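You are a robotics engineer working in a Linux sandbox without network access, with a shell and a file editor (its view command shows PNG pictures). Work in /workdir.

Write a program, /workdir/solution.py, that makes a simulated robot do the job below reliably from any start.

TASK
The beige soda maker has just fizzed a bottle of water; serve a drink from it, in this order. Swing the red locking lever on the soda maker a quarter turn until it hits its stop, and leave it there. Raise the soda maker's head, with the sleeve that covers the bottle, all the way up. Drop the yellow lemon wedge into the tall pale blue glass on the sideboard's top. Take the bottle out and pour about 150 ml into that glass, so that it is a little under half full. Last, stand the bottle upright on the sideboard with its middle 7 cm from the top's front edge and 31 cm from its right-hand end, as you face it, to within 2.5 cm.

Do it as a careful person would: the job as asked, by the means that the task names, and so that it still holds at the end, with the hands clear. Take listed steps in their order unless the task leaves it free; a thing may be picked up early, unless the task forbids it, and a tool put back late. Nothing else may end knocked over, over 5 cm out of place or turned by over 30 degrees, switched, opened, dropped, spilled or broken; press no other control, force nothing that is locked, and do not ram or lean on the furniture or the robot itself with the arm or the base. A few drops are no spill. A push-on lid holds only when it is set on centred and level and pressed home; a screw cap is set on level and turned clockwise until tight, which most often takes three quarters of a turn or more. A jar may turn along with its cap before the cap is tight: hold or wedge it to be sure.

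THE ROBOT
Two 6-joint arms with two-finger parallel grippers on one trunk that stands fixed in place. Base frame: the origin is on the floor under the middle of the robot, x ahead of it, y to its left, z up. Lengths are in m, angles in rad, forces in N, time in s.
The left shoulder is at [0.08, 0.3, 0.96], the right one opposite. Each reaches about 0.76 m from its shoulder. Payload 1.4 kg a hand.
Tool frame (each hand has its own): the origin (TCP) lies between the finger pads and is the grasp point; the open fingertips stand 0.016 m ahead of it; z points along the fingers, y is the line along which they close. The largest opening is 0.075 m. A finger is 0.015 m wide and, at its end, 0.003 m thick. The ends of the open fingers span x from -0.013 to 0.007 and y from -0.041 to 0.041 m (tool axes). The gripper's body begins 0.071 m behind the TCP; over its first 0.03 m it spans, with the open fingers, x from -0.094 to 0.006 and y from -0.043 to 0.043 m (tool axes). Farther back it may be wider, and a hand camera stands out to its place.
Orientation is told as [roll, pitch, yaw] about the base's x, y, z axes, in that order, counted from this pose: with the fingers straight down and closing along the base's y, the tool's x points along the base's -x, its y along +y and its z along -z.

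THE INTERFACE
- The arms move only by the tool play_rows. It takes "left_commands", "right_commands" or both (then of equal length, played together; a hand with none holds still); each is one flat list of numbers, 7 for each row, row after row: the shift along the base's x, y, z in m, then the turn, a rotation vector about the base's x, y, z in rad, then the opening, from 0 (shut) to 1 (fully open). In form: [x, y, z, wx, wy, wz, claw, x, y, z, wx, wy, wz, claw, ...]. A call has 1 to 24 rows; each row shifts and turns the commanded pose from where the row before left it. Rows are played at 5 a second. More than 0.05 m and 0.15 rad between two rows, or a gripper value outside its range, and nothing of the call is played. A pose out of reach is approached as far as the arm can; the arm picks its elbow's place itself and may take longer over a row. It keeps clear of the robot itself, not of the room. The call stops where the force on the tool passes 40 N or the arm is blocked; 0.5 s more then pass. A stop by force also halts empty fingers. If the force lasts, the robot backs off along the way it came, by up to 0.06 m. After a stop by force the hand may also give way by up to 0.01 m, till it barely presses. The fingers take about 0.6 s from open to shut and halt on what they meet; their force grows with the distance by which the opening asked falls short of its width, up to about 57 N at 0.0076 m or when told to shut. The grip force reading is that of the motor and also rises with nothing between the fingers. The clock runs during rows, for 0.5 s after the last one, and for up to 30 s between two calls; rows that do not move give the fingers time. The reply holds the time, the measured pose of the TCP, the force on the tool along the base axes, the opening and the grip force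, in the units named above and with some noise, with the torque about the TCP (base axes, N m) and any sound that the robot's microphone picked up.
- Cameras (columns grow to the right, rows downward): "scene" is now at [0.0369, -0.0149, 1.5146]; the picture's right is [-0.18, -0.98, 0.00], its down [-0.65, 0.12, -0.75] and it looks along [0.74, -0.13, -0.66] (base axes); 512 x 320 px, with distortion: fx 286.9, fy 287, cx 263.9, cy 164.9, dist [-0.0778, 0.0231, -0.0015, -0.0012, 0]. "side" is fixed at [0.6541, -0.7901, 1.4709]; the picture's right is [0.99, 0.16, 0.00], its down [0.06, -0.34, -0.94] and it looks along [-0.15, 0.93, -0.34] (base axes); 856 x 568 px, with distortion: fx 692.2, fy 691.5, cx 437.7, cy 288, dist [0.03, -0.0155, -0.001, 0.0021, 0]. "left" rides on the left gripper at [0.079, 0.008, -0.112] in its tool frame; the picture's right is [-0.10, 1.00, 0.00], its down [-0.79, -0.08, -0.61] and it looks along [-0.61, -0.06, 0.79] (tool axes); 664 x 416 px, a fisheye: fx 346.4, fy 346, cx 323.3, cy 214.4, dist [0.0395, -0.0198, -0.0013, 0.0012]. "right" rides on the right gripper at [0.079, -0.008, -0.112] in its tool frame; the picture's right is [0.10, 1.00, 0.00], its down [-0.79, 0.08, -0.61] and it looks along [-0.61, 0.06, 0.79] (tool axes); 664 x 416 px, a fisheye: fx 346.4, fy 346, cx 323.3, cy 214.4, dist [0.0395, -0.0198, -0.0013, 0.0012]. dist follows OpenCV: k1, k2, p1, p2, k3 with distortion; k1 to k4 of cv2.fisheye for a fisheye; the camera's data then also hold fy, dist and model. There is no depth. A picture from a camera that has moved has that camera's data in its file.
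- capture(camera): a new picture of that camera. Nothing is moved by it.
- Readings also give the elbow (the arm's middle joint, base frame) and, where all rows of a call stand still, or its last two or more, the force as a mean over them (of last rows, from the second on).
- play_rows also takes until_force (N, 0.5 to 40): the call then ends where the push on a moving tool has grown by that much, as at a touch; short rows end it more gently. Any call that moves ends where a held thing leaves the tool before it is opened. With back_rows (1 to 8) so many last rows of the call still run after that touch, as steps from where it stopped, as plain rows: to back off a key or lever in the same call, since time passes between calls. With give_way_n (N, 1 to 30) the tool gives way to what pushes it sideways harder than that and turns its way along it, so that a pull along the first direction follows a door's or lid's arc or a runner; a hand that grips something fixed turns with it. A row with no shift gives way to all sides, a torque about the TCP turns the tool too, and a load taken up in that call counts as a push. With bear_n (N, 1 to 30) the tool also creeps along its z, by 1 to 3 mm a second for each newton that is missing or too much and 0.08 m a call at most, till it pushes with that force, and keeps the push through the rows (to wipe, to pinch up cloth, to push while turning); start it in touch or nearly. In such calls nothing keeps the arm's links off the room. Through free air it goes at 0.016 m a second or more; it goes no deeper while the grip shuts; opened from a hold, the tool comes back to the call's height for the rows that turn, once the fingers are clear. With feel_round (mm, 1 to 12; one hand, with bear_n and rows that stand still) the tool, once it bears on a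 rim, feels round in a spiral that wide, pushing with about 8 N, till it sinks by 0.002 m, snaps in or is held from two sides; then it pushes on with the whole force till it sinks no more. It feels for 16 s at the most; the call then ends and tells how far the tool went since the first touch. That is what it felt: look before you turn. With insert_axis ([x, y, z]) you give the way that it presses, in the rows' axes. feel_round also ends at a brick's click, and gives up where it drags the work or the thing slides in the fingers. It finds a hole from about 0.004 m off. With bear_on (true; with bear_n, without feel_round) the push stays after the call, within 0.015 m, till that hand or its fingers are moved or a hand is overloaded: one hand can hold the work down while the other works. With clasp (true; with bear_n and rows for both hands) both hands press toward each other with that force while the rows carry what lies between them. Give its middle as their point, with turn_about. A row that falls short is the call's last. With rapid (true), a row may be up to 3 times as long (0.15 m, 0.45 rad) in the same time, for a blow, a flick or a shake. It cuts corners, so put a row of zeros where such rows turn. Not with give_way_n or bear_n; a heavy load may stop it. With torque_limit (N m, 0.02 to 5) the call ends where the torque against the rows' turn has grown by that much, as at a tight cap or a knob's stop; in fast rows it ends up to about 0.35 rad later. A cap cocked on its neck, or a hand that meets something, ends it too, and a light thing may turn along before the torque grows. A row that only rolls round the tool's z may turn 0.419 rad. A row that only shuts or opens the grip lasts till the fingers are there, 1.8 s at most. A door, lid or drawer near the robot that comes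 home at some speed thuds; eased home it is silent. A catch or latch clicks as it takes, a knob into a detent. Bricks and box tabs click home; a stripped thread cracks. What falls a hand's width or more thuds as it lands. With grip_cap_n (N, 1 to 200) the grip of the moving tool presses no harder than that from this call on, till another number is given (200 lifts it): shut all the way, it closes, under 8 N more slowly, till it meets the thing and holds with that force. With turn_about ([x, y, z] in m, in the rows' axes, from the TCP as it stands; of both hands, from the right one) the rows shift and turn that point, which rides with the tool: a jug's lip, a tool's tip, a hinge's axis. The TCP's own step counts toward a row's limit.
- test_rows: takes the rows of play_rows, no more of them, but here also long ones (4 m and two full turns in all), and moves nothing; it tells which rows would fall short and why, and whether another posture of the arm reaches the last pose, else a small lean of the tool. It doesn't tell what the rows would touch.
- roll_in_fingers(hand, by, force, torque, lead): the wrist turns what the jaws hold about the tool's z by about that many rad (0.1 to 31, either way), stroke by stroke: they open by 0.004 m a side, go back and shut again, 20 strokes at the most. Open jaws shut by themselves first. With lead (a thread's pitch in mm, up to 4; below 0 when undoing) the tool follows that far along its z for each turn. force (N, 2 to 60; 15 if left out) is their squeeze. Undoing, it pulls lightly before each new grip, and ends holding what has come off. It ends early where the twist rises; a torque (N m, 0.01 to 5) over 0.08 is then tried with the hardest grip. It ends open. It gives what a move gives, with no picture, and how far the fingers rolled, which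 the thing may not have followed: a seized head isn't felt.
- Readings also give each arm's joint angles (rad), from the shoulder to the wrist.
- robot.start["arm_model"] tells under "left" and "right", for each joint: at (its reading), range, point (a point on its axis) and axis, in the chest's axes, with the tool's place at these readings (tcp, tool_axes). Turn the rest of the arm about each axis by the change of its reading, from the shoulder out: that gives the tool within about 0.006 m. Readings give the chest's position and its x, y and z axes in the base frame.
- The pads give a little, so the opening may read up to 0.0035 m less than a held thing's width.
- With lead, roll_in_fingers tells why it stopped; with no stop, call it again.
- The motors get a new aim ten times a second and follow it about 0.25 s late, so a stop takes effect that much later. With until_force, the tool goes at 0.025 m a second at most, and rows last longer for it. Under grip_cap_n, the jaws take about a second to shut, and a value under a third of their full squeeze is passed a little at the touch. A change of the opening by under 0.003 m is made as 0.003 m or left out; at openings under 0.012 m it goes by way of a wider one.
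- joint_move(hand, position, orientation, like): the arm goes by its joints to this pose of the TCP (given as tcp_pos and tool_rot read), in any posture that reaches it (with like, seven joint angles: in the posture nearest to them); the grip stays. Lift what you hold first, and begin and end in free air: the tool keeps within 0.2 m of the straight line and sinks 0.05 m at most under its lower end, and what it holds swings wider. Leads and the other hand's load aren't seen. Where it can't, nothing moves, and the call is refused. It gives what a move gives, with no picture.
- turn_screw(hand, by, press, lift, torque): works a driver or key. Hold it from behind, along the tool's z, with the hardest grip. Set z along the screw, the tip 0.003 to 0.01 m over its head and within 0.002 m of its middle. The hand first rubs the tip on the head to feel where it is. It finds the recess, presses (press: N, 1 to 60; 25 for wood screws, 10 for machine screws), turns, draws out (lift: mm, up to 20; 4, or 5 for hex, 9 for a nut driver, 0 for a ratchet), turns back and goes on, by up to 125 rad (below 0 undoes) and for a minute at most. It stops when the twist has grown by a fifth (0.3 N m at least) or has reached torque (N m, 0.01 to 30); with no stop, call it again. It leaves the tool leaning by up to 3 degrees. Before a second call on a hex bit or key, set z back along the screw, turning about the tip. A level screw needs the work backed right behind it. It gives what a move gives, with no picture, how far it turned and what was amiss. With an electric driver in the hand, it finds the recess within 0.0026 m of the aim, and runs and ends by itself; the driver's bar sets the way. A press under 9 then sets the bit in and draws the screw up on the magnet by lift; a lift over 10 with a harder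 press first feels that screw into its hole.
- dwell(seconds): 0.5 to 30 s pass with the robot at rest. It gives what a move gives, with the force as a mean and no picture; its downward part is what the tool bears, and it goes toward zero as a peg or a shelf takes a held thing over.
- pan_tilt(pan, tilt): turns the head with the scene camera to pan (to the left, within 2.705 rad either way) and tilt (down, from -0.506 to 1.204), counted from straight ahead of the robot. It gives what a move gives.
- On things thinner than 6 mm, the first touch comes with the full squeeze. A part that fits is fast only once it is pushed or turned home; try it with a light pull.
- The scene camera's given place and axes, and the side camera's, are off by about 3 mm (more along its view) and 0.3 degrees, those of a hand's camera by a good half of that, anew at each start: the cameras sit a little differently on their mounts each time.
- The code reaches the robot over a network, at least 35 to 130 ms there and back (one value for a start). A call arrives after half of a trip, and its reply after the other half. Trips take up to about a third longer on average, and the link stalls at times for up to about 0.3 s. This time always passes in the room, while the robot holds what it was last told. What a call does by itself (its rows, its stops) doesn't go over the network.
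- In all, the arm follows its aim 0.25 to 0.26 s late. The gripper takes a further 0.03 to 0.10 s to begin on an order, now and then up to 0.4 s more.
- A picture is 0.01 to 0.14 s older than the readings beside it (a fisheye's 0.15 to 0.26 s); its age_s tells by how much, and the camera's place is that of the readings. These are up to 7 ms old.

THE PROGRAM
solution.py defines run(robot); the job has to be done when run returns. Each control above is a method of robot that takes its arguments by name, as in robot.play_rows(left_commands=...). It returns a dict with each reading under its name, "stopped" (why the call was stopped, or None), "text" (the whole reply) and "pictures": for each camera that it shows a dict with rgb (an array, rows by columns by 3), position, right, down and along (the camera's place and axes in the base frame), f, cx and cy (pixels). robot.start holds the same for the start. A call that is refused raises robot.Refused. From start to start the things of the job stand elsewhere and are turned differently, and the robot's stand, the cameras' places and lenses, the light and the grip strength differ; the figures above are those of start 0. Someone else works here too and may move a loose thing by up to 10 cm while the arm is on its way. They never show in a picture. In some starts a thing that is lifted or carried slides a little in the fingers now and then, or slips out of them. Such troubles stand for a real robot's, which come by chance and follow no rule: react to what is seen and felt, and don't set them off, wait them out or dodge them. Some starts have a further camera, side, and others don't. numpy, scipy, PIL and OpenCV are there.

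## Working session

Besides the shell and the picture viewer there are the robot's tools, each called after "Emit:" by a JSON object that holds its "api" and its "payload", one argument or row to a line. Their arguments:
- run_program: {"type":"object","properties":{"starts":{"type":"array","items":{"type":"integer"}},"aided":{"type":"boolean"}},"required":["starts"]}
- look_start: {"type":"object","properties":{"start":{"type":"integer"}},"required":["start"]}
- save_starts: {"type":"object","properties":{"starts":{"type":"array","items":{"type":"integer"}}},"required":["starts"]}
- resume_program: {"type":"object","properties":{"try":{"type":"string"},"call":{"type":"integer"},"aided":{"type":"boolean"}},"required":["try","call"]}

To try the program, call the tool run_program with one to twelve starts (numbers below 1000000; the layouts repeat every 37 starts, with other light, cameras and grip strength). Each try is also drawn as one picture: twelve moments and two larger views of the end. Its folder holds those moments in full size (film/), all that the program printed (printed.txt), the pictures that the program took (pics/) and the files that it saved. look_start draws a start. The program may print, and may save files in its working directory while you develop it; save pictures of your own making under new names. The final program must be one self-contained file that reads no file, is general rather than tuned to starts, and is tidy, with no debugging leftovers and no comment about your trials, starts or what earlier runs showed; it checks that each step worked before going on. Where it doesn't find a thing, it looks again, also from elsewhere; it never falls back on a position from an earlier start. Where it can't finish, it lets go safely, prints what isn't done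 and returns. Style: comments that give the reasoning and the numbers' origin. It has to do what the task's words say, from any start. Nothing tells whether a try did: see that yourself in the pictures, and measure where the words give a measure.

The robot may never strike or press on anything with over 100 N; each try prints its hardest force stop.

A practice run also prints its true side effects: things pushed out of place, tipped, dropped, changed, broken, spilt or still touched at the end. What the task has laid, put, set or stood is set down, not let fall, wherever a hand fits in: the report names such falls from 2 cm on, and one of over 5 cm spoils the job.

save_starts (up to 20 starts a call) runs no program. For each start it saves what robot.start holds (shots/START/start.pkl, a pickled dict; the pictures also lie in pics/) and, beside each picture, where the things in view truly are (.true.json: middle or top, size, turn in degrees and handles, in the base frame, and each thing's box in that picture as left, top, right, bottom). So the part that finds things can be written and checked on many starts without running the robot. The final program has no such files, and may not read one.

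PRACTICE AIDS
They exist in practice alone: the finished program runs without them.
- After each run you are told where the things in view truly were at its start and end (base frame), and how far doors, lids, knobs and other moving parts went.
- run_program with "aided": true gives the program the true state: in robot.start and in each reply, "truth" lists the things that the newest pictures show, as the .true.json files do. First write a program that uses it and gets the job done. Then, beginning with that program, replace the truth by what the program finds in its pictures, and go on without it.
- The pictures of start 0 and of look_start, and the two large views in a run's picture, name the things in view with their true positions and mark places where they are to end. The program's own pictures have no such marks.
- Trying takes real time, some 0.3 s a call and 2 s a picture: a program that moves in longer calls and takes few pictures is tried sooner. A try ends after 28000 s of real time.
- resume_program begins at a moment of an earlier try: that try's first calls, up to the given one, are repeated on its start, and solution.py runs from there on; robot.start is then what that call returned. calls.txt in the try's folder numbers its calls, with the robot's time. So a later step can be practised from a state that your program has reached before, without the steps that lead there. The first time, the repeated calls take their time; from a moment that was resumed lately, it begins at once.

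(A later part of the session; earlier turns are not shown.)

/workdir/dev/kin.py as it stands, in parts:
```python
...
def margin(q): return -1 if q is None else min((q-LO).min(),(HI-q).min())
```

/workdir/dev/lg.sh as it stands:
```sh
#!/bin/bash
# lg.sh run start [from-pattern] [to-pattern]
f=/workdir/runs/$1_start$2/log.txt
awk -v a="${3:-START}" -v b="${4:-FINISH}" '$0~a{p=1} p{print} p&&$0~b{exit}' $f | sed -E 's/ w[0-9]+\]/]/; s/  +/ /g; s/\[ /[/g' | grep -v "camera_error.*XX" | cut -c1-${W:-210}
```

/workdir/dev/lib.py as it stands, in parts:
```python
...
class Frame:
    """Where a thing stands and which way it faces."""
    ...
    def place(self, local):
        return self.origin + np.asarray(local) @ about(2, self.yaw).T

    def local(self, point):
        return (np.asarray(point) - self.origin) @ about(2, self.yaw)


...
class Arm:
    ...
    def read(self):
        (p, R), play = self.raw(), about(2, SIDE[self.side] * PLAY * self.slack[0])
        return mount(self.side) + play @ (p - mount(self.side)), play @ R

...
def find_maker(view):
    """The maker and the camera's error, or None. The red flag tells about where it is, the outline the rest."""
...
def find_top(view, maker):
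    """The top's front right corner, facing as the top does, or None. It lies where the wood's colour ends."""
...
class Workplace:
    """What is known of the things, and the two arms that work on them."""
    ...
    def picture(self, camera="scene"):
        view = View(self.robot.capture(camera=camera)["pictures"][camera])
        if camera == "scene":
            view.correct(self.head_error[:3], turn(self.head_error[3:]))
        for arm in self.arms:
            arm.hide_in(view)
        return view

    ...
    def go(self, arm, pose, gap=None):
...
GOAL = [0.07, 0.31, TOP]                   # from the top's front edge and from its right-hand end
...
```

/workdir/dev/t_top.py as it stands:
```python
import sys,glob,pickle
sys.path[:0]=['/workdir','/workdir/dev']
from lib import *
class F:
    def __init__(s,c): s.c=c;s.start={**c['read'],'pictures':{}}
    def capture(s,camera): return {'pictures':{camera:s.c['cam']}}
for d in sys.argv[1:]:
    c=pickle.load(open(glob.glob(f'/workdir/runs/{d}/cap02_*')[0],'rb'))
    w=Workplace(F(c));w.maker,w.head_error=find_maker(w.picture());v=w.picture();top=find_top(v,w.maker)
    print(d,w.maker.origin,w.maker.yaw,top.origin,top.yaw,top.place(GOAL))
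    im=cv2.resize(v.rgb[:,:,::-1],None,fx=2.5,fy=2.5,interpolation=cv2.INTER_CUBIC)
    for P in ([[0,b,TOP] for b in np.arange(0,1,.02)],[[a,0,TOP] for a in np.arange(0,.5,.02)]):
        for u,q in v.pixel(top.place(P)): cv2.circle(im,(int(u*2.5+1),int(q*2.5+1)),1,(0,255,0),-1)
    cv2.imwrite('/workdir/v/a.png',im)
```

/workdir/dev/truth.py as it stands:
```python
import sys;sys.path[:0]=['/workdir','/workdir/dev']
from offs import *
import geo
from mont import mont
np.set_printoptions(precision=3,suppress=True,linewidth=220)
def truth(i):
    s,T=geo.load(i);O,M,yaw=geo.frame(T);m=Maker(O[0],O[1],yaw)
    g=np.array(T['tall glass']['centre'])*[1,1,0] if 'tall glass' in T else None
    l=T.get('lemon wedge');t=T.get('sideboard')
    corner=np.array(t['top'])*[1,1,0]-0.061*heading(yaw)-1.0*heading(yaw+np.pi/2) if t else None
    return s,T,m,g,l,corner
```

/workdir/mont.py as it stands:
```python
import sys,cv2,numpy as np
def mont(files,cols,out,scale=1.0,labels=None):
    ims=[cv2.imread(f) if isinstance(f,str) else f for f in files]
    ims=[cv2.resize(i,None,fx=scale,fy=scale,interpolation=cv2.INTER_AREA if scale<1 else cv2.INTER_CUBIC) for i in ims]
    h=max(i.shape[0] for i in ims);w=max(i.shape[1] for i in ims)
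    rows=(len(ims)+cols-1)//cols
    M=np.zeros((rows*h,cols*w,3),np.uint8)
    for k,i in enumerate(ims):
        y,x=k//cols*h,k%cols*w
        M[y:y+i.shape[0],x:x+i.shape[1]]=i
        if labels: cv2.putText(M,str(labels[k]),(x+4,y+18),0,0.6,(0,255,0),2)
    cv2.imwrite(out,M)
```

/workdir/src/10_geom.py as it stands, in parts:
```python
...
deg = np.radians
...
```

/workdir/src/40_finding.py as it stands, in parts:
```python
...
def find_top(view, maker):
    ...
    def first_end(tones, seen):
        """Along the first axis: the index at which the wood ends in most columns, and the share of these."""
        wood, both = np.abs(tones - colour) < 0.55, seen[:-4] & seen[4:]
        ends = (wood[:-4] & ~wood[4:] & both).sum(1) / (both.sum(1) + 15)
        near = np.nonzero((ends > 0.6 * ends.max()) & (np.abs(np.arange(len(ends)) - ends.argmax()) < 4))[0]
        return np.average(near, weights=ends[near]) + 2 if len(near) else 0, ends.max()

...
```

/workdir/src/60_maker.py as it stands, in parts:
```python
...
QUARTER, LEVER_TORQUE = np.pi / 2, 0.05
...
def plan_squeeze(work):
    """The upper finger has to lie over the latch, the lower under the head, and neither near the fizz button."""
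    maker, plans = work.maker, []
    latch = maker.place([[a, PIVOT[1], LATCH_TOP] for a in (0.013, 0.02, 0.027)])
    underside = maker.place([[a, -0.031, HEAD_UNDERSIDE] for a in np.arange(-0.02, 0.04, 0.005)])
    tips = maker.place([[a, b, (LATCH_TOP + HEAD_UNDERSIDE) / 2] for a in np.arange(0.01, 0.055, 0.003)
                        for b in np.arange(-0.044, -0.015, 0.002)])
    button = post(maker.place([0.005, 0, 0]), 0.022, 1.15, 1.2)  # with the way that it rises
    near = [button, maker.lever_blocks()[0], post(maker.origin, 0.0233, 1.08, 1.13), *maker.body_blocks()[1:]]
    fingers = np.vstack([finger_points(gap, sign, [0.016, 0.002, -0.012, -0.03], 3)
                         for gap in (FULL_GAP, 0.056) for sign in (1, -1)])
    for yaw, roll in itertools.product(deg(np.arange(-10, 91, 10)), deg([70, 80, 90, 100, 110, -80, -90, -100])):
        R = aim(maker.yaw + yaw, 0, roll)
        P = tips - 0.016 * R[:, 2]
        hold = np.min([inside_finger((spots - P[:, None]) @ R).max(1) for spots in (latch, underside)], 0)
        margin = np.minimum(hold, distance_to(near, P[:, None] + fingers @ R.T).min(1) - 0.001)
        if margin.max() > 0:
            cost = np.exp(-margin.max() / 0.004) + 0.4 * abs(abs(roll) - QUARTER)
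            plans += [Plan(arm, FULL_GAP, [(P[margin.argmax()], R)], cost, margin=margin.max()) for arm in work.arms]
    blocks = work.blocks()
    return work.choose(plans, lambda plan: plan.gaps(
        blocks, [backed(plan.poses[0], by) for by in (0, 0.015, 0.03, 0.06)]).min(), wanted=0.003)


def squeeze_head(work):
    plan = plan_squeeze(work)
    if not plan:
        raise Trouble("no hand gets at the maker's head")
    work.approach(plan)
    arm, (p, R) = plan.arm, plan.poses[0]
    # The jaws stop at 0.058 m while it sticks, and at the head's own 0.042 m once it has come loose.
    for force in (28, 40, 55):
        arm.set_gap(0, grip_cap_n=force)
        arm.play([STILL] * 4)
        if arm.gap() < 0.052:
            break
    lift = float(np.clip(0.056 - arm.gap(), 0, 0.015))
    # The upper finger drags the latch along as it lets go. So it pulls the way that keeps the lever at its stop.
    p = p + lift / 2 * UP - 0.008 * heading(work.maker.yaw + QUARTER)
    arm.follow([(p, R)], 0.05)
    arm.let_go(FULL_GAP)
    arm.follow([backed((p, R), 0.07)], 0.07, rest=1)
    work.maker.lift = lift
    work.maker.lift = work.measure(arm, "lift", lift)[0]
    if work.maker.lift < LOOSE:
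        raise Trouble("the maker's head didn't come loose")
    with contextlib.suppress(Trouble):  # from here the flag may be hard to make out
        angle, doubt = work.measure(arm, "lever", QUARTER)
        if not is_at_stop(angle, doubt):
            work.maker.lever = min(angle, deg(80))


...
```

View /workdir/v/a.png

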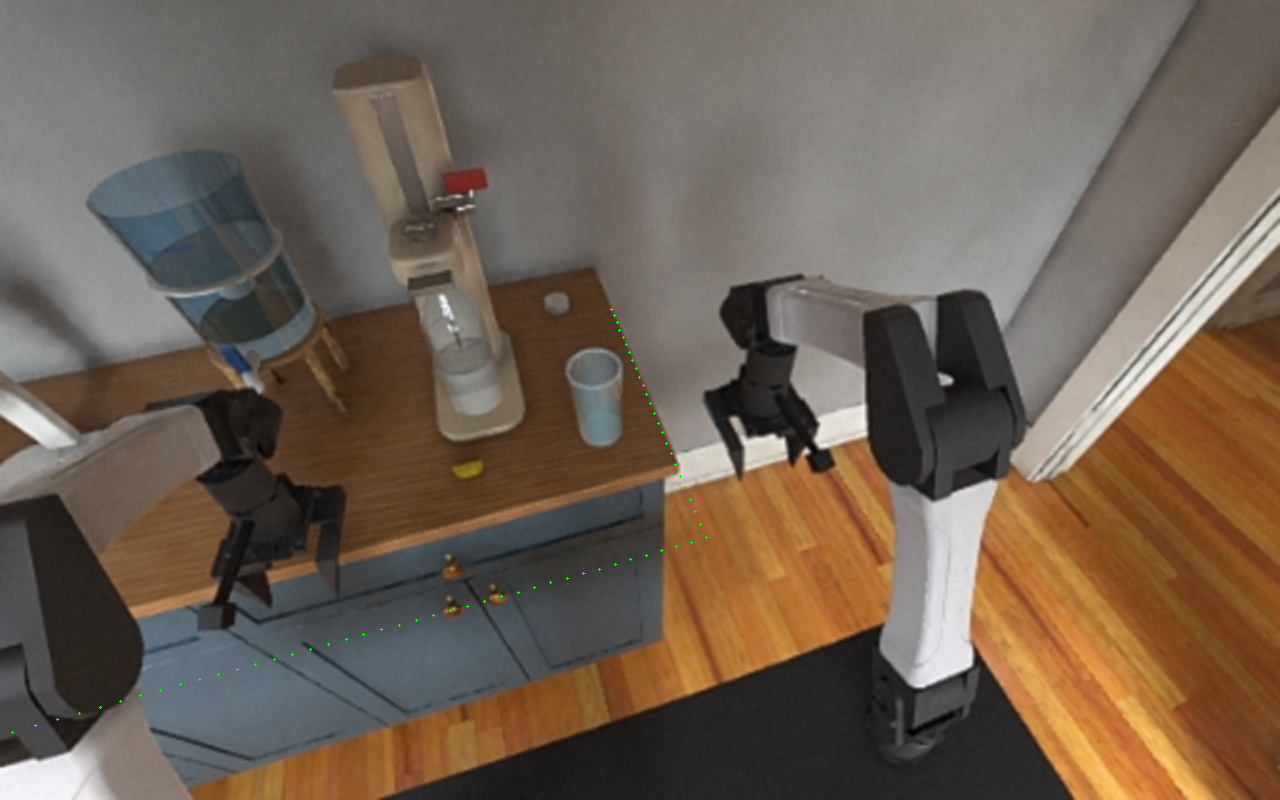

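```bash
cd /workdir; python3 - <<'E'
import re
p='src/40_finding.py';s=open(p).read()
old=s[s.index('        """Along the first axis: the index'):s.index('        near = np.nonzero((ends')]
new='''        """Along the first axis: the index at which the wood ends in most columns, and the share of these."""
        wood, both = np.abs(tones - colour) < 0.55, seen[:-4] & seen[4:]
        on_top = np.logical_and.accumulate((wood & seen).sum(1) >= 0.15 * seen.sum(1))  # the floor is of wood, too
        ends = on_top[:-4] * (wood[:-4] & ~wood[4:] & both).sum(1) / (both.sum(1) + 15)
'''
s=s.replace(old,new);open(p,'w').write(s)
p='src/60_maker.py';s=open(p).read()
s=s.replace('''    """The upper finger has to lie over the latch, the lower under the head, and neither near the fizz button."""''','''    """The upper finger has to lie over the latch, the lower under the head, and neither near the fizz button.

    They close upright: on a slant, they would drag the latch along, and the lever off its stop."""''')
s=s.replace("deg(np.arange(-10, 91, 10)), deg([70, 80, 90, 100, 110, -80, -90, -100]))","deg(np.arange(-10, 91, 5)), (QUARTER, -QUARTER))")
s=s.replace('''            cost = np.exp(-margin.max() / 0.004) + 0.4 * abs(abs(roll) - QUARTER)
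''','''            cost = np.exp(-margin.max() / 0.004)
''')
s=s.replace("    # The upper finger drags the latch along as it lets go. So it pulls the way that keeps the lever at its stop.","    # Should the upper finger rub on the latch as it lets go, then the way that keeps the lever at its stop.")
open(p,'w').write(s)
E
./build.sh dev/harness.py; cd dev; python3 t_top.py 039_start5 039_start14 039_start1; python3 t_survey.py | cut -c1-150
```

```text
built
039_start5 [0.66239223 0.06062013 0.        ] 0.0025342265428357977 [ 0.4585036  -0.18842597  0.        ] -0.0017672471890268233 [0.52905134 0.12144984 0.86      ]
039_start14 [ 0.71517542 -0.06992198  0.        ] 0.003983140009218577 [ 0.50522259 -0.29437669  0.        ] -0.004694201567316043 [0.57667702 0.01529131 0.86      ]
039_start1 [0.64132022 0.02641806 0.        ] -0.7930501087387618 [0.21776264 0.00263819 0.        ] -0.7890629670246911 [0.48708335 0.17135795 0.86      ]
0 maker [5 1] -0.0 top [3 1] -0.3 goal None fill 401 glass [7 0] lemon (array([2, 0]), -3) t 0.4 0.1 0.0
1 maker [4 1] -0.6 top [ 2 -5] -0.2 goal None fill 392 glass [3 0] lemon (array([4, 0]), 7) t 0.5 0.1 0.0
2 maker [7 0] 0.3 top False -0.1 goal None fill 397 glass [ 7 -1] lemon None t 0.4 0.1 0.0
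3 maker [4 0] 0.2 top False 0.1 goal None fill 399 glass [ 5 -3] lemon None t 0.5 0.1 0.0
4 maker [2 4] 0.4 top [2 2] 0.2 goal None fill 401 glass [4 3] lemon (array([-2,  3]), -3) t 0.5 0.1 0.0
5 maker [6 1] 0.2 top False -0.0 goal None fill 409 glass [10  0] lemon (array([ 6, -1]), 4) t 0.3 0.1 0.0
6 maker [2 2] 0.3 top [1 0] -0.0 goal None fill 401 glass [3 1] lemon (array([ -5, -11]), 8) t 0.4 0.1 0.0
7 maker [ 7 -2] -0.2 top [2 1] -0.9 goal None fill 394 glass [ 4 -2] lemon (array([ 5, -1]), 0) t 0.4 0.1 0.0
8 maker [1 1] -0.9 top [-2 -4] -0.4 goal None fill 394 glass [1 1] lemon (array([0, 4]), -3) t 0.5 0.1 0.0
9 maker [6 8] 0.6 top [10  7] 0.5 goal None fill 397 glass [8 7] lemon None t 0.5 0.1 0.0
10 maker [6 4] -0.3 top [2 2] -0.0 goal None fill 397 glass [4 3] lemon (array([4, 8]), 2) t 0.5 0.1 0.0
11 maker [ 7 -1] 0.5 top [ 6 -4] 0.1 goal None fill 397 glass [ 8 -4] lemon (array([ 0, -4]), -4) t 0.5 0.1 0.0
12 maker [6 0] -0.1 top [ 1 -2] -0.6 goal None fill 389 glass [ 6 -1] lemon (array([5, 2]), 2) t 0.5 0.1 0.0
13 maker [-1  4] 0.4 top [-1  5] -0.1 goal None fill 399 glass [-1  3] lemon None t 0.3 0.1 0.0
14 maker [ 9 -5] 0.3 top [ 5 -4] -0.2 goal None fill 394 glass [ 8 -6] lemon (array([ 9, -4]), 5) t 0.3 0.1 0.0
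15 maker [1 6] 0.1 top False -0.0 goal None fill 406 glass [4 6] lemon (array([0, 5]), 2) t 0.3 0.1 0.0
16 maker [2 0] 0.4 top False -0.1 goal None fill 401 glass [ 4 -1] lemon (array([ 1, -2]), 0) t 0.5 0.1 0.0
17 maker [ 7 -2] 0.3 top [ 8 -1] 0.2 goal None fill 404 glass [ 9 -3] lemon (array([ 5, -1]), 5) t 0.4 0.1 0.0
18 maker [0 6] -0.0 top False -0.0 goal None fill 401 glass [1 4] lemon (array([-4,  6]), -4) t 0.4 0.1 0.0
19 maker [-1  2] 0.1 top False 0.3 goal None fill 401 glass [3 0] lemon (array([-3, -1]), -5) t 0.3 0.1 0.0
20 maker [ 1 -1] 0.4 top [-1 -1] -0.1 goal None fill None glass None lemon None t 0.4 0.1 0.0
21 maker [5 1] -1.0 top [ 1 -2] -0.6 goal None fill 389 glass [4 0] lemon (array([0, 4]), 1) t 0.5 0.1 0.0
22 maker [4 7] 0.5 top [6 5] 0.5 goal None fill 399 glass [3 7] lemon (array([5, 5]), 4) t 0.4 0.1 0.0
23 maker [ 6 -2] -0.3 top [ 7 -3] 0.2 goal None fill 401 glass [ 8 -3] lemon (array([ 4, -1]), 1) t 0.3 0.1 0.0
24 maker [ 7 -2] -0.4 top [ 9 -1] -0.4 goal None fill 394 glass [ 5 -5] lemon (array([ 6, -3]), 0) t 0.5 0.1 0.0
25 maker [1 0] -0.3 top [-1 -4] -0.4 goal None fill 401 glass [ 1 -1] lemon (array([-1,  0]), 4) t 0.5 0.1 0.0
26 maker [5 4] 0.6 top False 0.2 goal None fill 399 glass [8 3] lemon None t 0.4 0.1 0.0
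27 maker [4 7] -0.4 top [4 4] 0.0 goal None fill 401 glass [5 5] lemon (array([1, 5]), 3) t 0.3 0.1 0.0
28 maker [5 3] 0.3 top False -0.2 goal None fill 404 glass [6 2] lemon (array([5, 1]), 6) t 0.4 0.1 0.0
29 maker [8 2] 0.0 top False -0.3 goal None fill 394 glass [ 8 -1] lemon None t 0.3 0.1 0.0
30 maker [3 2] 0.3 top [2 5] -0.2 goal None fill 401 glass [3 2] lemon (array([0, 2]), 4) t 0.3 0.1 0.0
31 maker [8 2] 0.3 top [5 4] -0.3 goal None fill 401 glass [9 0] lemon (array([3, 0]), -2) t 0.4 0.1 0.1
32 maker [ 2 -3] -0.2 top [-1 -2] -0.4 goal None fill 399 glass None lemon None t 0.4 0.1 0.0
33 maker [11  3] -0.9 top [ 8 -1] 0.5 goal None fill 389 glass [9 2] lemon (array([7, 7]), -3) t 0.5 0.1 0.1
34 maker [-1  3] -0.6 top [-4 -6] -0.2 goal None fill 389 glass [-3  1] lemon (array([-4,  6]), -3) t 0.5 0.1 0.0
35 maker [5 5] -0.8 top [1 1] -0.4 goal None fill 394 glass [5 4] lemon (array([4, 5]), -1) t 0.5 0.1 0.0
36 maker [5 2] -0.2 top [5 2] 0.1 goal None fill 401 glass [6 0] lemon None t 0.4 0.1 0.0
37 maker [8 2] 0.2 top [6 1] -0.2 goal None fill 399 glass [10  1] lemon (array([5, 1]), -3) t 0.4 0.1 0.0
38 maker [ 3 -1] -0.2 top [ 2 -5] -0.8 goal None fill 389 glass [ 1 -2] lemon (array([ 1, -3]), 11) t 0.5 0.1 0.0
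39 maker [2 6] 0.6 top False 0.2 goal None fill 399 glass [3 4] lemon None t 0.3 0.1 0.0
```

Emit:
{"api": "save_starts", "payload": {
  "starts": [100,101,102,103,104,105,106,107,108,109,110,111,112,113,114,115,116,117,118,119]
}}

```text
shots/100: start.pkl, pics/000_scene.true.json, pics/000_right.true.json, pics/000_left.true.json, pics/000_side.true.json
shots/101: start.pkl, pics/000_scene.true.json, pics/000_right.true.json, pics/000_left.true.json, pics/000_side.true.json
shots/102: start.pkl, pics/000_scene.true.json, pics/000_right.true.json, pics/000_left.true.json, pics/000_side.true.json
shots/103: start.pkl, pics/000_scene.true.json, pics/000_right.true.json, pics/000_left.true.json, pics/000_side.true.json
shots/104: start.pkl, pics/000_scene.true.json, pics/000_right.true.json, pics/000_left.true.json, pics/000_side.true.json
shots/105: start.pkl, pics/000_scene.true.json, pics/000_right.true.json, pics/000_left.true.json, pics/000_side.true.json
shots/106: start.pkl, pics/000_scene.true.json, pics/000_right.true.json, pics/000_left.true.json, pics/000_side.true.json
shots/107: start.pkl, pics/000_scene.true.json, pics/000_right.true.json, pics/000_left.true.json, pics/000_side.true.json
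shots/108: start.pkl, pics/000_scene.true.json, pics/000_right.true.json, pics/000_left.true.json, pics/000_side.true.json
shots/109: start.pkl, pics/000_scene.true.json, pics/000_right.true.json, pics/000_left.true.json, pics/000_side.true.json
shots/110: start.pkl, pics/000_scene.true.json, pics/000_right.true.json, pics/000_left.true.json, pics/000_side.true.json
shots/111: start.pkl, pics/000_scene.true.json, pics/000_right.true.json, pics/000_left.true.json, pics/000_side.true.json
shots/112: start.pkl, pics/000_scene.true.json, pics/000_right.true.json, pics/000_left.true.json, pics/000_side.true.json
shots/113: start.pkl, pics/000_scene.true.json, pics/000_right.true.json, pics/000_left.true.json, pics/000_side.true.json
shots/114: start.pkl, pics/000_scene.true.json, pics/000_right.true.json, pics/000_left.true.json, pics/000_side.true.json
shots/115: start.pkl, pics/000_scene.true.json, pics/000_right.true.json, pics/000_left.true.json, pics/000_side.true.json
shots/116: start.pkl, pics/000_scene.true.json, pics/000_right.true.json, pics/000_left.true.json, pics/000_side.true.json
shots/117: start.pkl, pics/000_scene.true.json, pics/000_right.true.json, pics/000_left.true.json, pics/000_side.true.json
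shots/118: start.pkl, pics/000_scene.true.json, pics/000_right.true.json, pics/000_left.true.json, pics/000_side.true.json
shots/119: start.pkl, pics/000_scene.true.json, pics/000_right.true.json, pics/000_left.true.json, pics/000_side.true.json
```

Emit:
{"api": "save_starts", "payload": {
  "starts": [120,121,122,123,124,125,126,127,128,129,130,131,132,133,134,135,136,137,138,139]
}}

```text
shots/120: start.pkl, pics/000_scene.true.json, pics/000_right.true.json, pics/000_left.true.json, pics/000_side.true.json
shots/121: start.pkl, pics/000_scene.true.json, pics/000_right.true.json, pics/000_left.true.json, pics/000_side.true.json
shots/122: start.pkl, pics/000_scene.true.json, pics/000_right.true.json, pics/000_left.true.json, pics/000_side.true.json
shots/123: start.pkl, pics/000_scene.true.json, pics/000_right.true.json, pics/000_left.true.json, pics/000_side.true.json
shots/124: start.pkl, pics/000_scene.true.json, pics/000_right.true.json, pics/000_left.true.json, pics/000_side.true.json
shots/125: start.pkl, pics/000_scene.true.json, pics/000_right.true.json, pics/000_left.true.json, pics/000_side.true.json
shots/126: start.pkl, pics/000_scene.true.json, pics/000_right.true.json, pics/000_left.true.json, pics/000_side.true.json
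shots/127: start.pkl, pics/000_scene.true.json, pics/000_right.true.json, pics/000_left.true.json, pics/000_side.true.json
shots/128: start.pkl, pics/000_scene.true.json, pics/000_right.true.json, pics/000_left.true.json, pics/000_side.true.json
shots/129: start.pkl, pics/000_scene.true.json, pics/000_right.true.json, pics/000_left.true.json, pics/000_side.true.json
shots/130: start.pkl, pics/000_scene.true.json, pics/000_right.true.json, pics/000_left.true.json, pics/000_side.true.json
shots/131: start.pkl, pics/000_scene.true.json, pics/000_right.true.json, pics/000_left.true.json, pics/000_side.true.json
shots/132: start.pkl, pics/000_scene.true.json, pics/000_right.true.json, pics/000_left.true.json, pics/000_side.true.json
shots/133: start.pkl, pics/000_scene.true.json, pics/000_right.true.json, pics/000_left.true.json, pics/000_side.true.json
shots/134: start.pkl, pics/000_scene.true.json, pics/000_right.true.json, pics/000_left.true.json, pics/000_side.true.json
shots/135: start.pkl, pics/000_scene.true.json, pics/000_right.true.json, pics/000_left.true.json, pics/000_side.true.json
shots/136: start.pkl, pics/000_scene.true.json, pics/000_right.true.json, pics/000_left.true.json, pics/000_side.true.json
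shots/137: start.pkl, pics/000_scene.true.json, pics/000_right.true.json, pics/000_left.true.json, pics/000_side.true.json
shots/138: start.pkl, pics/000_scene.true.json, pics/000_right.true.json, pics/000_left.true.json, pics/000_side.true.json
shots/139: start.pkl, pics/000_scene.true.json, pics/000_right.true.json, pics/000_left.true.json, pics/000_side.true.json
```

```bash
cd /workdir/dev; python3 t_survey.py "range(100,140)" | sed 's/goal None//; s/array//' | cut -c1-110
```

```text
100 maker [-2  1] -0.4 top [-5  1] -0.3  fill 397 glass [-1 -1] lemon None t 0.6 0.2 0.1
101 maker [5 5] 0.3 top [4 2] 0.2  fill 394 glass [4 2] lemon (([0, 2]), 3) t 0.6 0.2 0.1
102 maker [5 3] -0.1 top False -0.1  fill 399 glass [6 2] lemon (([5, 2]), 2) t 0.6 0.2 0.1
103 maker [7 0] 0.2 top [8 3] -0.2  fill 404 glass [10 -1] lemon None t 0.6 0.2 0.1
104 maker [-5  5] 0.7 top False -0.0  fill 404 glass [-4  3] lemon (([-10,   3]), 4) t 0.6 0.2 0.1
105 maker [4 3] 0.4 top False -0.1  fill 404 glass [7 1] lemon (([0, 1]), -6) t 0.6 0.2 0.1
106 maker [6 6] 0.3 top [5 6] -0.1  fill 399 glass [8 2] lemon (([2, 5]), 1) t 0.6 0.2 0.1
107 maker [0 1] -0.5 top [-1 -5] -0.5  fill 399 glass [0 0] lemon (([-2,  5]), 1) t 0.9 0.1 0.1
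108 maker [5 1] -0.7 top [ 3 -4] -0.3  fill 397 glass [ 4 -1] lemon (([3, 1]), 5) t 0.8 0.1 0.1
109 maker [1 1] -0.6 top [ 3 -7] -0.1  fill 392 glass [ 1 -1] lemon (([-3,  0]), -5) t 0.7 0.1 0.1
110 maker [1 2] 0.2 top [ 1 -1] 0.1  fill 399 glass [-1  1] lemon None t 0.6 0.2 0.1
111 maker [3 3] 0.4 top [5 2] -0.0  fill 399 glass [7 2] lemon (([-2,  1]), -3) t 0.9 0.2 0.1
112 maker [4 1] -0.5 top [ 0 -3] -0.7  fill 394 glass [1 0] lemon (([0, 0]), 7) t 0.6 0.2 0.1
113 maker [2 6] 0.1 top False 0.4  fill 406 glass [5 4] lemon None t 0.7 0.2 0.1
114 maker [4 5] 0.7 top False 0.3  fill 394 glass [5 2] lemon None t 0.6 0.2 0.1
115 maker [2 3] 0.0 top [2 5] -0.1  fill 406 glass [3 3] lemon (([1, 3]), -3) t 0.6 0.2 0.1
116 maker [3 3] -0.0 top [2 2] -0.1  fill 401 glass [4 2] lemon (([1, 1]), 0) t 0.6 0.2 0.1
117 maker [4 3] -0.1 top False 0.2  fill 404 glass [8 0] lemon (([ -1, -10]), 4) t 0.6 0.2 0.1
118 maker [2 0] 0.0 top [ 2 -3] -0.2  fill 397 glass [ 1 -1] lemon (([1, 2]), 0) t 1.0 0.2 0.1
119 maker [5 2] -0.7 top [ 4 -4] 0.2  fill 394 glass [4 1] lemon (([2, 5]), -3) t 0.9 0.2 0.1
120 maker [7 5] 0.4 top [7 2] 0.1  fill 397 glass [8 3] lemon None t 0.6 0.2 0.1
121 maker [0 5] 0.2 top [-8  0] -0.3  fill 397 glass [-1  5] lemon (([-3, 10]), 2) t 0.8 0.2 0.1
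122 maker [1 0] -0.1 top False -0.4  fill 399 glass [ 0 -2] lemon (([-3, -1]), 0) t 0.5 0.2 0.1
123 maker [0 0] -0.0 top [-2 -7] -0.5  fill 389 glass [-1 -2] lemon (([-1,  2]), 2) t 0.8 0.1 0.1
124 maker [8 5] 1.0 top [10  1] 0.3  fill 397 glass [8 2] lemon None t 0.6 0.2 0.1
125 maker [10  1] 0.6 top [7 0] 0.1  fill 397 glass [11  0] lemon (([3, 0]), 5) t 0.5 0.2 0.1
126 maker [7 4] 0.3 top [6 3] -0.1  fill 401 glass [7 2] lemon (([2, 2]), 2) t 0.6 0.2 0.1
127 maker [4 3] -0.2 top False 0.4  fill 397 glass [5 1] lemon (([2, 0]), 0) t 0.6 0.1 0.1
128 maker [2 2] -0.1 top [3 4] -0.0  fill 404 glass [5 1] lemon (([-1,  2]), 1) t 0.6 0.1 0.1
129 maker [1 4] -0.3 top [1 2] 0.1  fill 394 glass [1 1] lemon (([-6,  3]), 0) t 0.5 0.2 0.1
130 maker [5 2] 0.3 top False -0.1  fill 401 glass [ 7 -1] lemon (([4, 0]), -1) t 0.6 0.2 0.1
131 maker [-1  9] 1.5 top [-7  5] 0.1  fill None glass None lemon None t 0.5 0.1 0.1
132 maker [5 0] -0.6 top [ 3 -1] -0.6  fill 392 glass [ 5 -2] lemon (([2, 0]), -3) t 0.8 0.1 0.1
133 maker [6 2] 0.3 top [5 1] 0.1  fill 397 glass [6 1] lemon (([5, 2]), -4) t 0.5 0.2 0.1
134 maker [5 2] 0.6 top [6 1] 0.1  fill 399 glass [7 2] lemon (([4, 4]), 1) t 0.6 0.2 0.1
135 maker [ 1 -2] 0.2 top [ 6 -3] -0.6  fill 399 glass [ 1 -3] lemon (([ 2, -6]), -4) t 0.6 0.2 0.1
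136 maker [-1  1] -0.3 top [-4 -7] -0.3  fill 392 glass [-3  0] lemon (([-5,  2]), 4) t 0.9 0.2 0.1
137 maker [1 5] 0.1 top False 0.1  fill 404 glass [6 5] lemon None t 0.6 0.2 0.1
138 maker [1 0] 0.2 top [ 0 -5] 0.0  fill 399 glass [ 2 -3] lemon (([-2, -2]), -1) t 1.0 0.1 0.1
139 maker [-4  3] 0.4 top False -0.1  fill 404 glass [-1  2] lemon (([-4,  1]), 2) t 0.5 0.1 0.1
```

```bash
cd /workdir/dev; cat > t_front.py <<'E'
from truth import *
class Fake2:
    def __init__(s,st): s.start=st
    def capture(s,camera): return {'pictures':{camera:s.start['pictures'][camera]}}
out={}
for i in list(range(40))+list(range(100,140)):
    s,T,m,g,l,c=truth(i)
    w=Workplace(Fake2(s),)
    w.maker,w.head_error=find_maker(w.picture())
    top=find_top(w.picture(),w.maker)
    out.setdefault(i%37,[]).append(np.round(w.maker.local(top.place(GOAL))[:2]*1000).astype(int))
    if c is not None and i<37: out[i].insert(0,'true '+str(np.round(m.local(Frame(*c[:2],m.yaw).place(GOAL))[:2]*1000)))
for k,v in out.items(): print(k,*v)
E
python3 t_front.py
```

```text
0 true [-136.  -52.] [-137  -53] [-137  -53] [-134  -52]
1 true [-213.    0.] [-212  -10] [-210   -8] [-211   -8]
2 [-137  -71] [-136  -70] [-135  -72]
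3 [-138  -68] [-137  -67]
4 true [-136.   47.] [-137   46] [-135   49]
5 [-133   61] [-136   59]
6 true [-136.   89.] [-136   88] [-136   87]
7 true [-137.  -78.] [-136  -82] [-135  -83]
8 true [-259.   -1.] [-258  -11] [-258  -13]
9 true [-136.  -69.] [-136  -69] [-137  -71]
10 true [-232.   -1.] [-232   -6] [-235   -4]
11 true [-172.    0.] [-173   -1] [-173   -1]
12 true [-137.  -51.] [-136  -59] [-135  -58]
13 true [-136.  -99.] [-137  -98] [-137 -100]
14 true [-136.   85.] [-138   86] [-138   86]
15 [-133   82] [-136   82]
16 [-136   41] [-138   37]
17 true [-136.   38.] [-135   39] [-136   39]
18 [-136  -80] [-136  -83]
19 [-136  -51] [-135  -50]
20 true [-244.    0.] [-246    0] [-245    6]
21 true [-256.   -1.] [-255  -12] [-253   -9]
22 true [-136.   61.] [-136   61] [-137   60]
23 true [-136.   43.] [-136   41] [-136   44]
24 true [-200.    0.] [-196   -6] [-193   -2]
25 true [-244.    0.] [-244   -6] [-245   -8]
26 [-137  -76] [-137  -78] [-134  -74]
27 true [-187.   -0.] [-187   -4] [-189   -2] [-188   -5]
28 [-136  -79] [-136  -80] [-135  -78]
29 [-139  -67] [-134  -62]
30 true [-136.   79.] [-136   83] [-136   80]
31 true [-136.  -88.] [-137  -85] [-135  -88]
32 true [-136.  -91.] [-137  -91] [-137  -90]
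33 true [-262.   -1.] [-262  -15] [-259   -9]
34 true [-244.    0.] [-244  -11] [-242  -11]
35 true [-167.   -1.] [-164   -9] [-164  -10]
36 true [-136.  -51.] [-136  -51] [-136  -53]
```

```bash
cd /workdir; sed -n 1,45p src_036/80_bottle.py; cat dev/t_held.py; cat dev/show.py; cat dev/crop.py
```

```text
# ---------------------------------------------------------------- the bottle
# Its body is wider than the jaws open, so it is held by the neck, with the fingers pointing a little up.

GRIP_PITCH = deg(8)
MOUTH = np.array([-0.009, 0.0, 0.009])    # the middle of its mouth in the tool frame
DOWNWARD = -aim(0, GRIP_PITCH)[2]          # from its mouth to its foot, likewise
HELD_BOTTLE = np.array([[*(MOUTH + (BOTTLE_H - height) * DOWNWARD), radius] for height, radius in (
    (0.03, 0.042), (0.06, 0.042), (0.09, 0.042), (0.12, 0.042), (0.15, 0.041), (0.185, 0.028), (0.215, 0.018))])
WANTED = 150.0                             # ml
GOAL = [0.07, 0.31, TOP]                   # from the top's front edge and from its right-hand end
# While it tilts (degrees), how far its mouth is short of the glass's middle and above the rim.
POUR_PATH = np.array([[0, 0.12, 0.16], [30, 0.06, 0.15], [55, 0.03, 0.11], [72, 0.018, 0.07], [79, 0.014, 0.05],
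                      [83, 0.013, 0.045]])
SAG = deg(1.5)                             # by how much the pads let it tilt less than the hand does


def weight(work):
    return 0.0098 * (work.fill + 60) * UP  # the empty bottle weighs about 60 g


def holding(foot, yaw):
    R = aim(yaw, GRIP_PITCH)
    return foot + BOTTLE_H * UP - R @ MOUTH, R


def pouring(glass, yaw, hand, tilt):
    """The hand rolls to its left (hand 1) or right. It is turned that way, too, so that its camera sees the glass."""
    out = heading(yaw + hand * np.pi / 2)
    short, high = (np.interp(np.degrees(tilt), POUR_PATH[:, 0], POUR_PATH[:, k]) for k in (1, 2))
    R = turn(tilt * np.cross(UP, out)) @ aim(yaw + hand * deg(25), GRIP_PITCH)
    return glass - short * out + (RIM + high) * UP - R @ MOUTH, R


def room_with_bottle(arm, poses, blocks):
    return clearance(arm.side, poses, np.vstack([hand_balls(arm.side, 0.035), HELD_BOTTLE]), blocks).min()


def plan_pour(work, arm):
    plans = [Plan(arm, 0.035, [pouring(work.glass, yaw, hand, tilt) for tilt in deg([0, 15, 30, 45, 60, 75, 92])],
                  0.3 * abs(off), yaw=yaw, hand=hand)
             for off in deg(np.arange(-50, 51, 10)) for yaw in [bearing(arm.side, work.glass) + off] for hand in (1, -1)]
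    blocks, glass = work.blocks("bottle", "glass"), [post(work.glass, GLASS_R, TOP, RIM)]
    return work.choose(plans, lambda plan: min(room_with_bottle(arm, plan.poses, blocks) - 0.01,
import sys;sys.path[:0]=['/workdir','/workdir/dev']
from offs import *
import re
print('expected centre',((MOUTH+0.115*DOWNWARD)*1000).round())
for s in sys.argv[1:]:
    d='/workdir/runs/'+s
    tot={int(m[1]):(np.array(m[2].split(),float)/1000,deg(np.array(m[3].split(),float))) for m in re.finditer(r'learn . cap (\d+) moved \[.*?\] total \[(.*?)\] \[(.*?)\]',open(d+'/log.txt').read())}
    m=re.search(r'find_glass \[(.*?)\] true \[(.*?)\]',open(d+'/log.txt').read());bias=(np.array(m[1].split(),float)-np.array(m[2].split(),float))*[1,1,0]/1000
    k=0
    for f in sorted(glob.glob(d+'/cap*_left_*.pkl')+glob.glob(d+'/cap*_right_*.pkl')):
        c=pickle.load(open(f,'rb'));n=int(re.search(r'cap(\d+)',f)[1])
        a=arm_of(c)
        if n not in tot or not 0.027<a.gap()<0.04: continue
        if c['tag']=='watch_glass':
            k+=1
            if k%4!=1: continue
        p,R=a.read();p,R=p+tot[n][0]-bias,turn(tot[n][1])@R
        b=c['T']['soda bottle'];loc=(np.array(b['centre'])-p)@R
        print(s[9:],n,c['tag'][:5],'centre in tool',(loc*1000).round(),'tilt',b['tilt'],'hand pitch %.1f'%np.degrees(np.arcsin(R[2,2])),'level offset',((np.array(b['centre'])-p)@np.array([level(R[:,2]),np.cross(UP,level(R[:,2])),UP]).T*1000).round(),'gap',a.gap())
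import sys,glob,pickle
sys.path[:0]=['/workdir','/workdir/dev']
from mont import *
from geo import *
def show(files,cols=3,scale=0.8,out='/workdir/v/a.png'):
    ims=[];L=[]
    for f in files:
        c=pickle.load(open(f,'rb'));im=c['cam']['rgb'][:,:,::-1].copy()
        if c['name'] in('left','right'): im=im[::-1,::-1].copy()
        if im.shape[1]!=664: im=cv2.resize(im,(664,int(664*im.shape[0]/im.shape[1])))
        ims.append(im);L.append(f.split('/')[-1][3:-4])
    mont(ims,cols,out,scale,L)
if __name__=='__main__':
    d=glob.glob(f'/workdir/runs/{sys.argv[1]}*')[0];fs=sorted(glob.glob(d+'/cap*.pkl'))
    if len(sys.argv)>2 and sys.argv[2]!='all': fs=[f for f in fs if int(f.split('/')[-1][3:].split('_')[0]) in eval(sys.argv[2]+',')] 
    show(fs,int(sys.argv[3]) if len(sys.argv)>3 else 3,float(sys.argv[4]) if len(sys.argv)>4 else 0.8)
import sys,glob,pickle
sys.path[:0]=['/workdir','/workdir/dev']
from mont import *
import cv2,numpy as np
# crop.py "run:n,n,n" ... -- x0 y0 x1 y1 cols scale   (in the flipped picture)
k=sys.argv.index('--');x0,y0,x1,y1,cols=map(int,sys.argv[k+1:k+6]);sc=float(sys.argv[k+6]);ims=[];L=[]
for a in sys.argv[1:k]:
    d,ns=a.split(':')
    for n in eval(ns+','):
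        f=glob.glob(f'/workdir/runs/{d}/cap{n:02d}_*.pkl')[0];c=pickle.load(open(f,'rb'));im=c['cam']['rgb'][:,:,::-1]
        if c['name'] in('left','right'): im=im[::-1,::-1]
        ims.append(cv2.resize(np.ascontiguousarray(im[y0:y1,x0:x1]),None,fx=sc,fy=sc,interpolation=cv2.INTER_CUBIC));L.append(f'{d[9:]}:{n}')
mont(ims,cols,'/workdir/v/a.png',1,L)
```

```bash
cd /workdir; dev/lg.sh 039 14 "BEGIN pour_drink" | grep -v camera_error | cut -c1-190
```

```text
[68 106s] BEGIN pour_drink
[68 106s] plan_take r c0.24 room 14 spare 70 p [710 -70 1094] az 19 pitch 8 wyaw -0 roll -0 gap 0.075 
[70 110s] learn r cap 24 moved [0 2 0] total [26 -5 -20] [-1.6 4.1 -2.1] at [636 -93 1083]
[71 113s] trim miss [0 -1 1] [-0. 0.2 0.1] lead [1 0 1]
[72 113s] learn r cap 25 moved [1 0 0] total [27 -6 -20] [-1.1 4. -2. ] at [683 -79 1089]
[76 118s] trim miss [0 0 4] [0.3 -1. -0.2] lead [-1 -1 1]
[77 119s] set_gap 0.000 -> 0.0393 F 52.8 miss [0 1 3]
[77 119s] TROUBLE pour_drink the fingers missed the bottle's neck | lever 90 pivot [754 -122] lift 135 wedge [674 -196 876] glass [669 -195 925] bottle [704 -64 989]
[78 120s] set_gap 0.075 -> 0.0750 F 0.1 miss [0 1 2]
[81 126s] locate_maker [764 -127 1185] 0.2 | lever 90 pivot [754 -122] lift 135 wedge [674 -196 876] glass [669 -195 925] bottle [704 -64 989]
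[82 126s] find_glass [677 -201 0] true [669 -195 925]
[82 126s] locate_glass floor change 0.03
[82 126s] BEGIN pour_drink
[82 126s] plan_take r c0.52 room 14 spare 55 p [710 -69 1094] az -1 pitch 8 wyaw -26 roll -4 gap 0.075 
[84 131s] learn r cap 28 moved [-1 -2 1] total [23 -3 -18] [-2.4 3.8 -2. ] at [630 -71 1085]
[85 134s] trim miss [1 0 1] [0.2 -0.4 -0.1] lead [-1 -1 1]
[86 134s] learn r cap 29 moved [0 -1 -1] total [23 -6 -19] [-2.3 3.9 -2.2] at [680 -69 1088]
[87 136s] trim miss [0 0 0] [-0.1 -0.3 -0.3] lead [-1 -1 1]
[88 138s] set_gap 0.000 -> 0.0371 F 53.0 miss [-1 0 -1]
[89 141s] plan_pour r c0.16 room 42 spare 46 p [672 -321 1140] az -1 pitch 8 wyaw 1 roll 0 gap 0.035 hand=1
[97 148s] tilt_to 30.0 miss [1 0 3] [0.3 -1.6 -0.5] bottle 30
[98 149s] tilt_to 55.0 miss [0 1 5] [0.3 -1.8 -0.3] bottle 54
[99 150s] tilt_to 72.6 miss [0 -1 8] [0.7 -2.2 -0.5] bottle 72
[100 150s] learn r cap 30 moved [-4 3 -1] total [18 -8 -20] [-0.9 5.6 -1.6] at [669 -224 1047]
[101 151s] tilt_to 79.6 miss [0 -1 6] [0.5 -2.1 -0.8] bottle 79
[102 152s] trim miss [0 -1 1] [0.5 -0.5 -0.3] lead [-1 -2 6]
[103 153s] tilt_to 84.6 miss [-1 1 2] [0.5 -0.3 0.2] bottle 84
[104 153s] learn r cap 31 moved [2 3 -2] total [22 -4 -22] [-1.3 5.1 -1.6] at [677 -222 1030]
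[104 153s] watch_glass None cap 31
[105 154s] tilt_to 86.1 miss [-2 -2 6] [0.5 -0.8 -0.2] bottle 85
[106 154s] learn r cap 32 moved [1 0 0] total [23 -4 -22] [-1.3 4.9 -1.6] at [676 -221 1028]
[106 154s] watch_glass None cap 32
[107 155s] tilt_to 87.6 miss [-2 -1 3] [0.5 -0.5 -0.3] bottle 87
[108 155s] learn r cap 33 moved [-1 0 -1] total [22 -4 -23] [-1.4 5.1 -1.6] at [674 -223 1030]
[108 155s] watch_glass None cap 33
[109 156s] tilt_to 88.3 miss [-1 0 4] [0.9 -0.5 -0.2] bottle 88
[110 156s] learn r cap 34 moved [0 0 0] total [23 -4 -23] [-1.4 5.2 -1.6] at [675 -223 1031]
[110 156s] watch_glass None cap 34
[111 156s] tilt_to 89.0 miss [-2 -1 2] [1.2 -0.1 -0.2] bottle 89
[112 156s] learn r cap 35 moved [0 0 0] total [23 -4 -22] [-1.4 5.1 -1.7] at [675 -223 1033]
[112 156s] watch_glass None cap 35
[113 158s] tilt_to 89.7 miss [-1 -1 1] [1.3 0.1 -0.2] bottle 90
[114 158s] learn r cap 36 moved [0 0 1] total [23 -4 -22] [-1.4 5. -1.7] at [675 -223 1034]
[114 158s] watch_glass None cap 36
[115 158s] tilt_to 90.4 miss [-1 0 0] [1.3 0.2 -0. ] bottle 90
[116 158s] learn r cap 37 moved [0 0 0] total [22 -4 -22] [-1.4 5. -1.6] at [674 -223 1035]
[116 158s] watch_glass None cap 37
[117 159s] tilt_to 91.1 miss [-1 -1 -1] [1.6 0.5 -0.1] bottle 91
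[118 159s] learn r cap 38 moved [0 0 0] total [23 -4 -22] [-1.4 5. -1.7] at [674 -223 1036]
[118 159s] watch_glass 114 cap 38
[119 160s] tilt_to 91.7 miss [-1 0 -2] [2.3 0.7 -0. ] bottle 93
[120 160s] learn r cap 39 moved [0 0 0] total [22 -4 -22] [-1.4 5. -1.6] at [674 -223 1037]
[120 160s] watch_glass 138 cap 39
[121 162s] tilt_to 83.7 miss [-1 -1 -8] [2. 2. -0.1] bottle 84
[123 163s] learn r cap 40 moved [0 -1 0] total [23 -4 -22] [-1.4 5. -1.7] at [675 -223 1042]
[123 163s] watch_glass 157 cap 40
[125 165s] tilt_to 55.0 miss [0 1 1] [-0.3 0.2 -0.1] bottle 53
[126 166s] tilt_to 30.0 miss [-1 1 3] [-0.3 -0.2 0.1] bottle 29
[128 167s] tilt_to 0.0 miss [-1 2 4] [-0.5 -0.3 0.4] bottle 5
[128 167s] END pour_drink | lever 90 pivot [754 -122] lift 135 wedge [674 -196 876] glass [669 -195 925] bottle [682 -310 1021]
[128 167s] BEGIN put_bottle_in_place
[128 167s] plan_stand r c0.02 room 42 spare 59 p [574 13 1080] az 31 pitch 8 wyaw 0 roll 0 gap 0.075 
[137 175s] learn r cap 41 moved [2 -7 3] total [25 -4 -20] [-2.6 4.8 -1.5] at [574 6 1128]
[138 177s] trim miss [0 1 -1] [0.3 0.5 0.5] lead [-1 -2 6]
[139 177s] learn r cap 42 moved [0 -1 0] total [25 -4 -20] [-2.5 4.6 -1.7] at [573 11 1102]
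[141 182s] !! ["right hand out of reach, approached as far as the arm can: row 1 (row 1: the arm can't take that pose from this posture; short by 0.0 m and 0.07 rad)"]
[141 182s] set_gap 0.075 -> 0.0743 F 0.1 miss [2 2 -19]
[144 187s] find_again [593 23 860] | lever 90 pivot [754 -122] lift 135 wedge [674 -196 876] glass [669 -195 925] bottle [583 26 975]
[144 187s] END put_bottle_in_place | lever 90 pivot [754 -122] lift 135 wedge [674 -196 876] glass [669 -195 925] bottle [583 26 975]
[144 187s] BEGIN put_bottle_in_place
[144 187s] plan_take l c0.02 room 73 spare 70 p [589 25 1080] az -27 pitch 8 wyaw -0 roll 0 gap 0.075 
[146 191s] learn l cap 44 moved [8 -4 7] total [8 -4 7] [0.9 -1.7 -0. ] at [526 58 1072]
[148 194s] trim miss [-1 0 2] [-0.1 -0.5 -0.2] lead [0 1 4]
[149 194s] learn l cap 45 moved [0 -1 -1] total [8 -4 6] [0.7 -1.7 -0. ] at [564 38 1073]
[150 196s] trim miss [0 0 0] [0.2 -0. -0.1] lead [0 1 4]
[151 197s] set_gap 0.000 -> 0.0354 F 53.2 miss [-1 0 0]
[152 199s] !! ['stopped in row 6 (left hand): the held thing left the tool; the commanded pose is now the measured one']
[152 199s] TROUBLE put_bottle_in_place the left hand was stopped: stopped in row 6 (left hand): the held thing left the tool; the commanded pose is now the measured one | lever 90 pivot [754
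[153 200s] set_gap 0.040 -> 0.0400 F 0.0 miss [0 0 0]
[156 205s] locate_maker [763 -126 1185] 0.1 | lever 90 pivot [754 -122] lift 135 wedge [674 -196 876] glass [669 -195 925] bottle [579 31 975]
[157 205s] find_glass [677 -201 0] true [669 -195 925]
[157 205s] locate_glass floor change 0.22
[158 205s] find_again [588 28 860] | lever 90 pivot [754 -122] lift 135 wedge [674 -196 876] glass [669 -195 925] bottle [579 31 975]
[158 205s] BEGIN put_bottle_in_place
[158 205s] plan_take r c0.03 room 75 spare 60 p [585 26 1080] az 32 pitch 8 wyaw 0 roll -0 gap 0.075 
[160 210s] learn r cap 49 moved [0 0 2] total [26 -2 -18] [-2.4 4.3 -2.3] at [521 -14 1073]
[163 214s] trim miss [0 0 -2] [-0.3 0.3 0.1] lead [-1 -1 5]
[164 214s] learn r cap 50 moved [0 2 -2] total [25 -2 -20] [-2.7 4.2 -2.5] at [559 12 1076]
[166 217s] trim miss [0 0 -1] [0. 0.3 -0.1] lead [0 -2 2]
[167 218s] set_gap 0.000 -> 0.0372 F 53.0 miss [-1 0 1]
[168 220s] plan_stand r c0.02 room 41 spare 59 p [574 13 1080] az 31 pitch 8 wyaw 0 roll 0 gap 0.075 
[170 221s] learn r cap 51 moved [0 -1 -2] total [24 -4 -22] [-2.6 4.8 -1.8] at [573 10 1133]
[172 224s] trim miss [-1 -1 3] [0.7 -1.2 0.1] lead [0 1 2]
[173 224s] learn r cap 52 moved [-2 0 1] total [23 -4 -21] [-2.7 4.7 -1.9] at [572 15 1098]
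[175 228s] set_gap 0.075 -> 0.0750 F 0.0 miss [0 -2 1]
[178 234s] find_again [577 16 860] | lever 90 pivot [754 -122] lift 135 wedge [674 -196 876] glass [669 -195 925] bottle [568 19 975]
[178 234s] END put_bottle_in_place | lever 90 pivot [754 -122] lift 135 wedge [674 -196 876] glass [669 -195 925] bottle [568 19 975]
[179 234s] bottle_holds 222.19385281411894
[179 234s] FINISH lever 90 pivot [754 -122] lift 135 wedge [674 -196 876] glass [669 -195 925] bottle [568 19 975]
```

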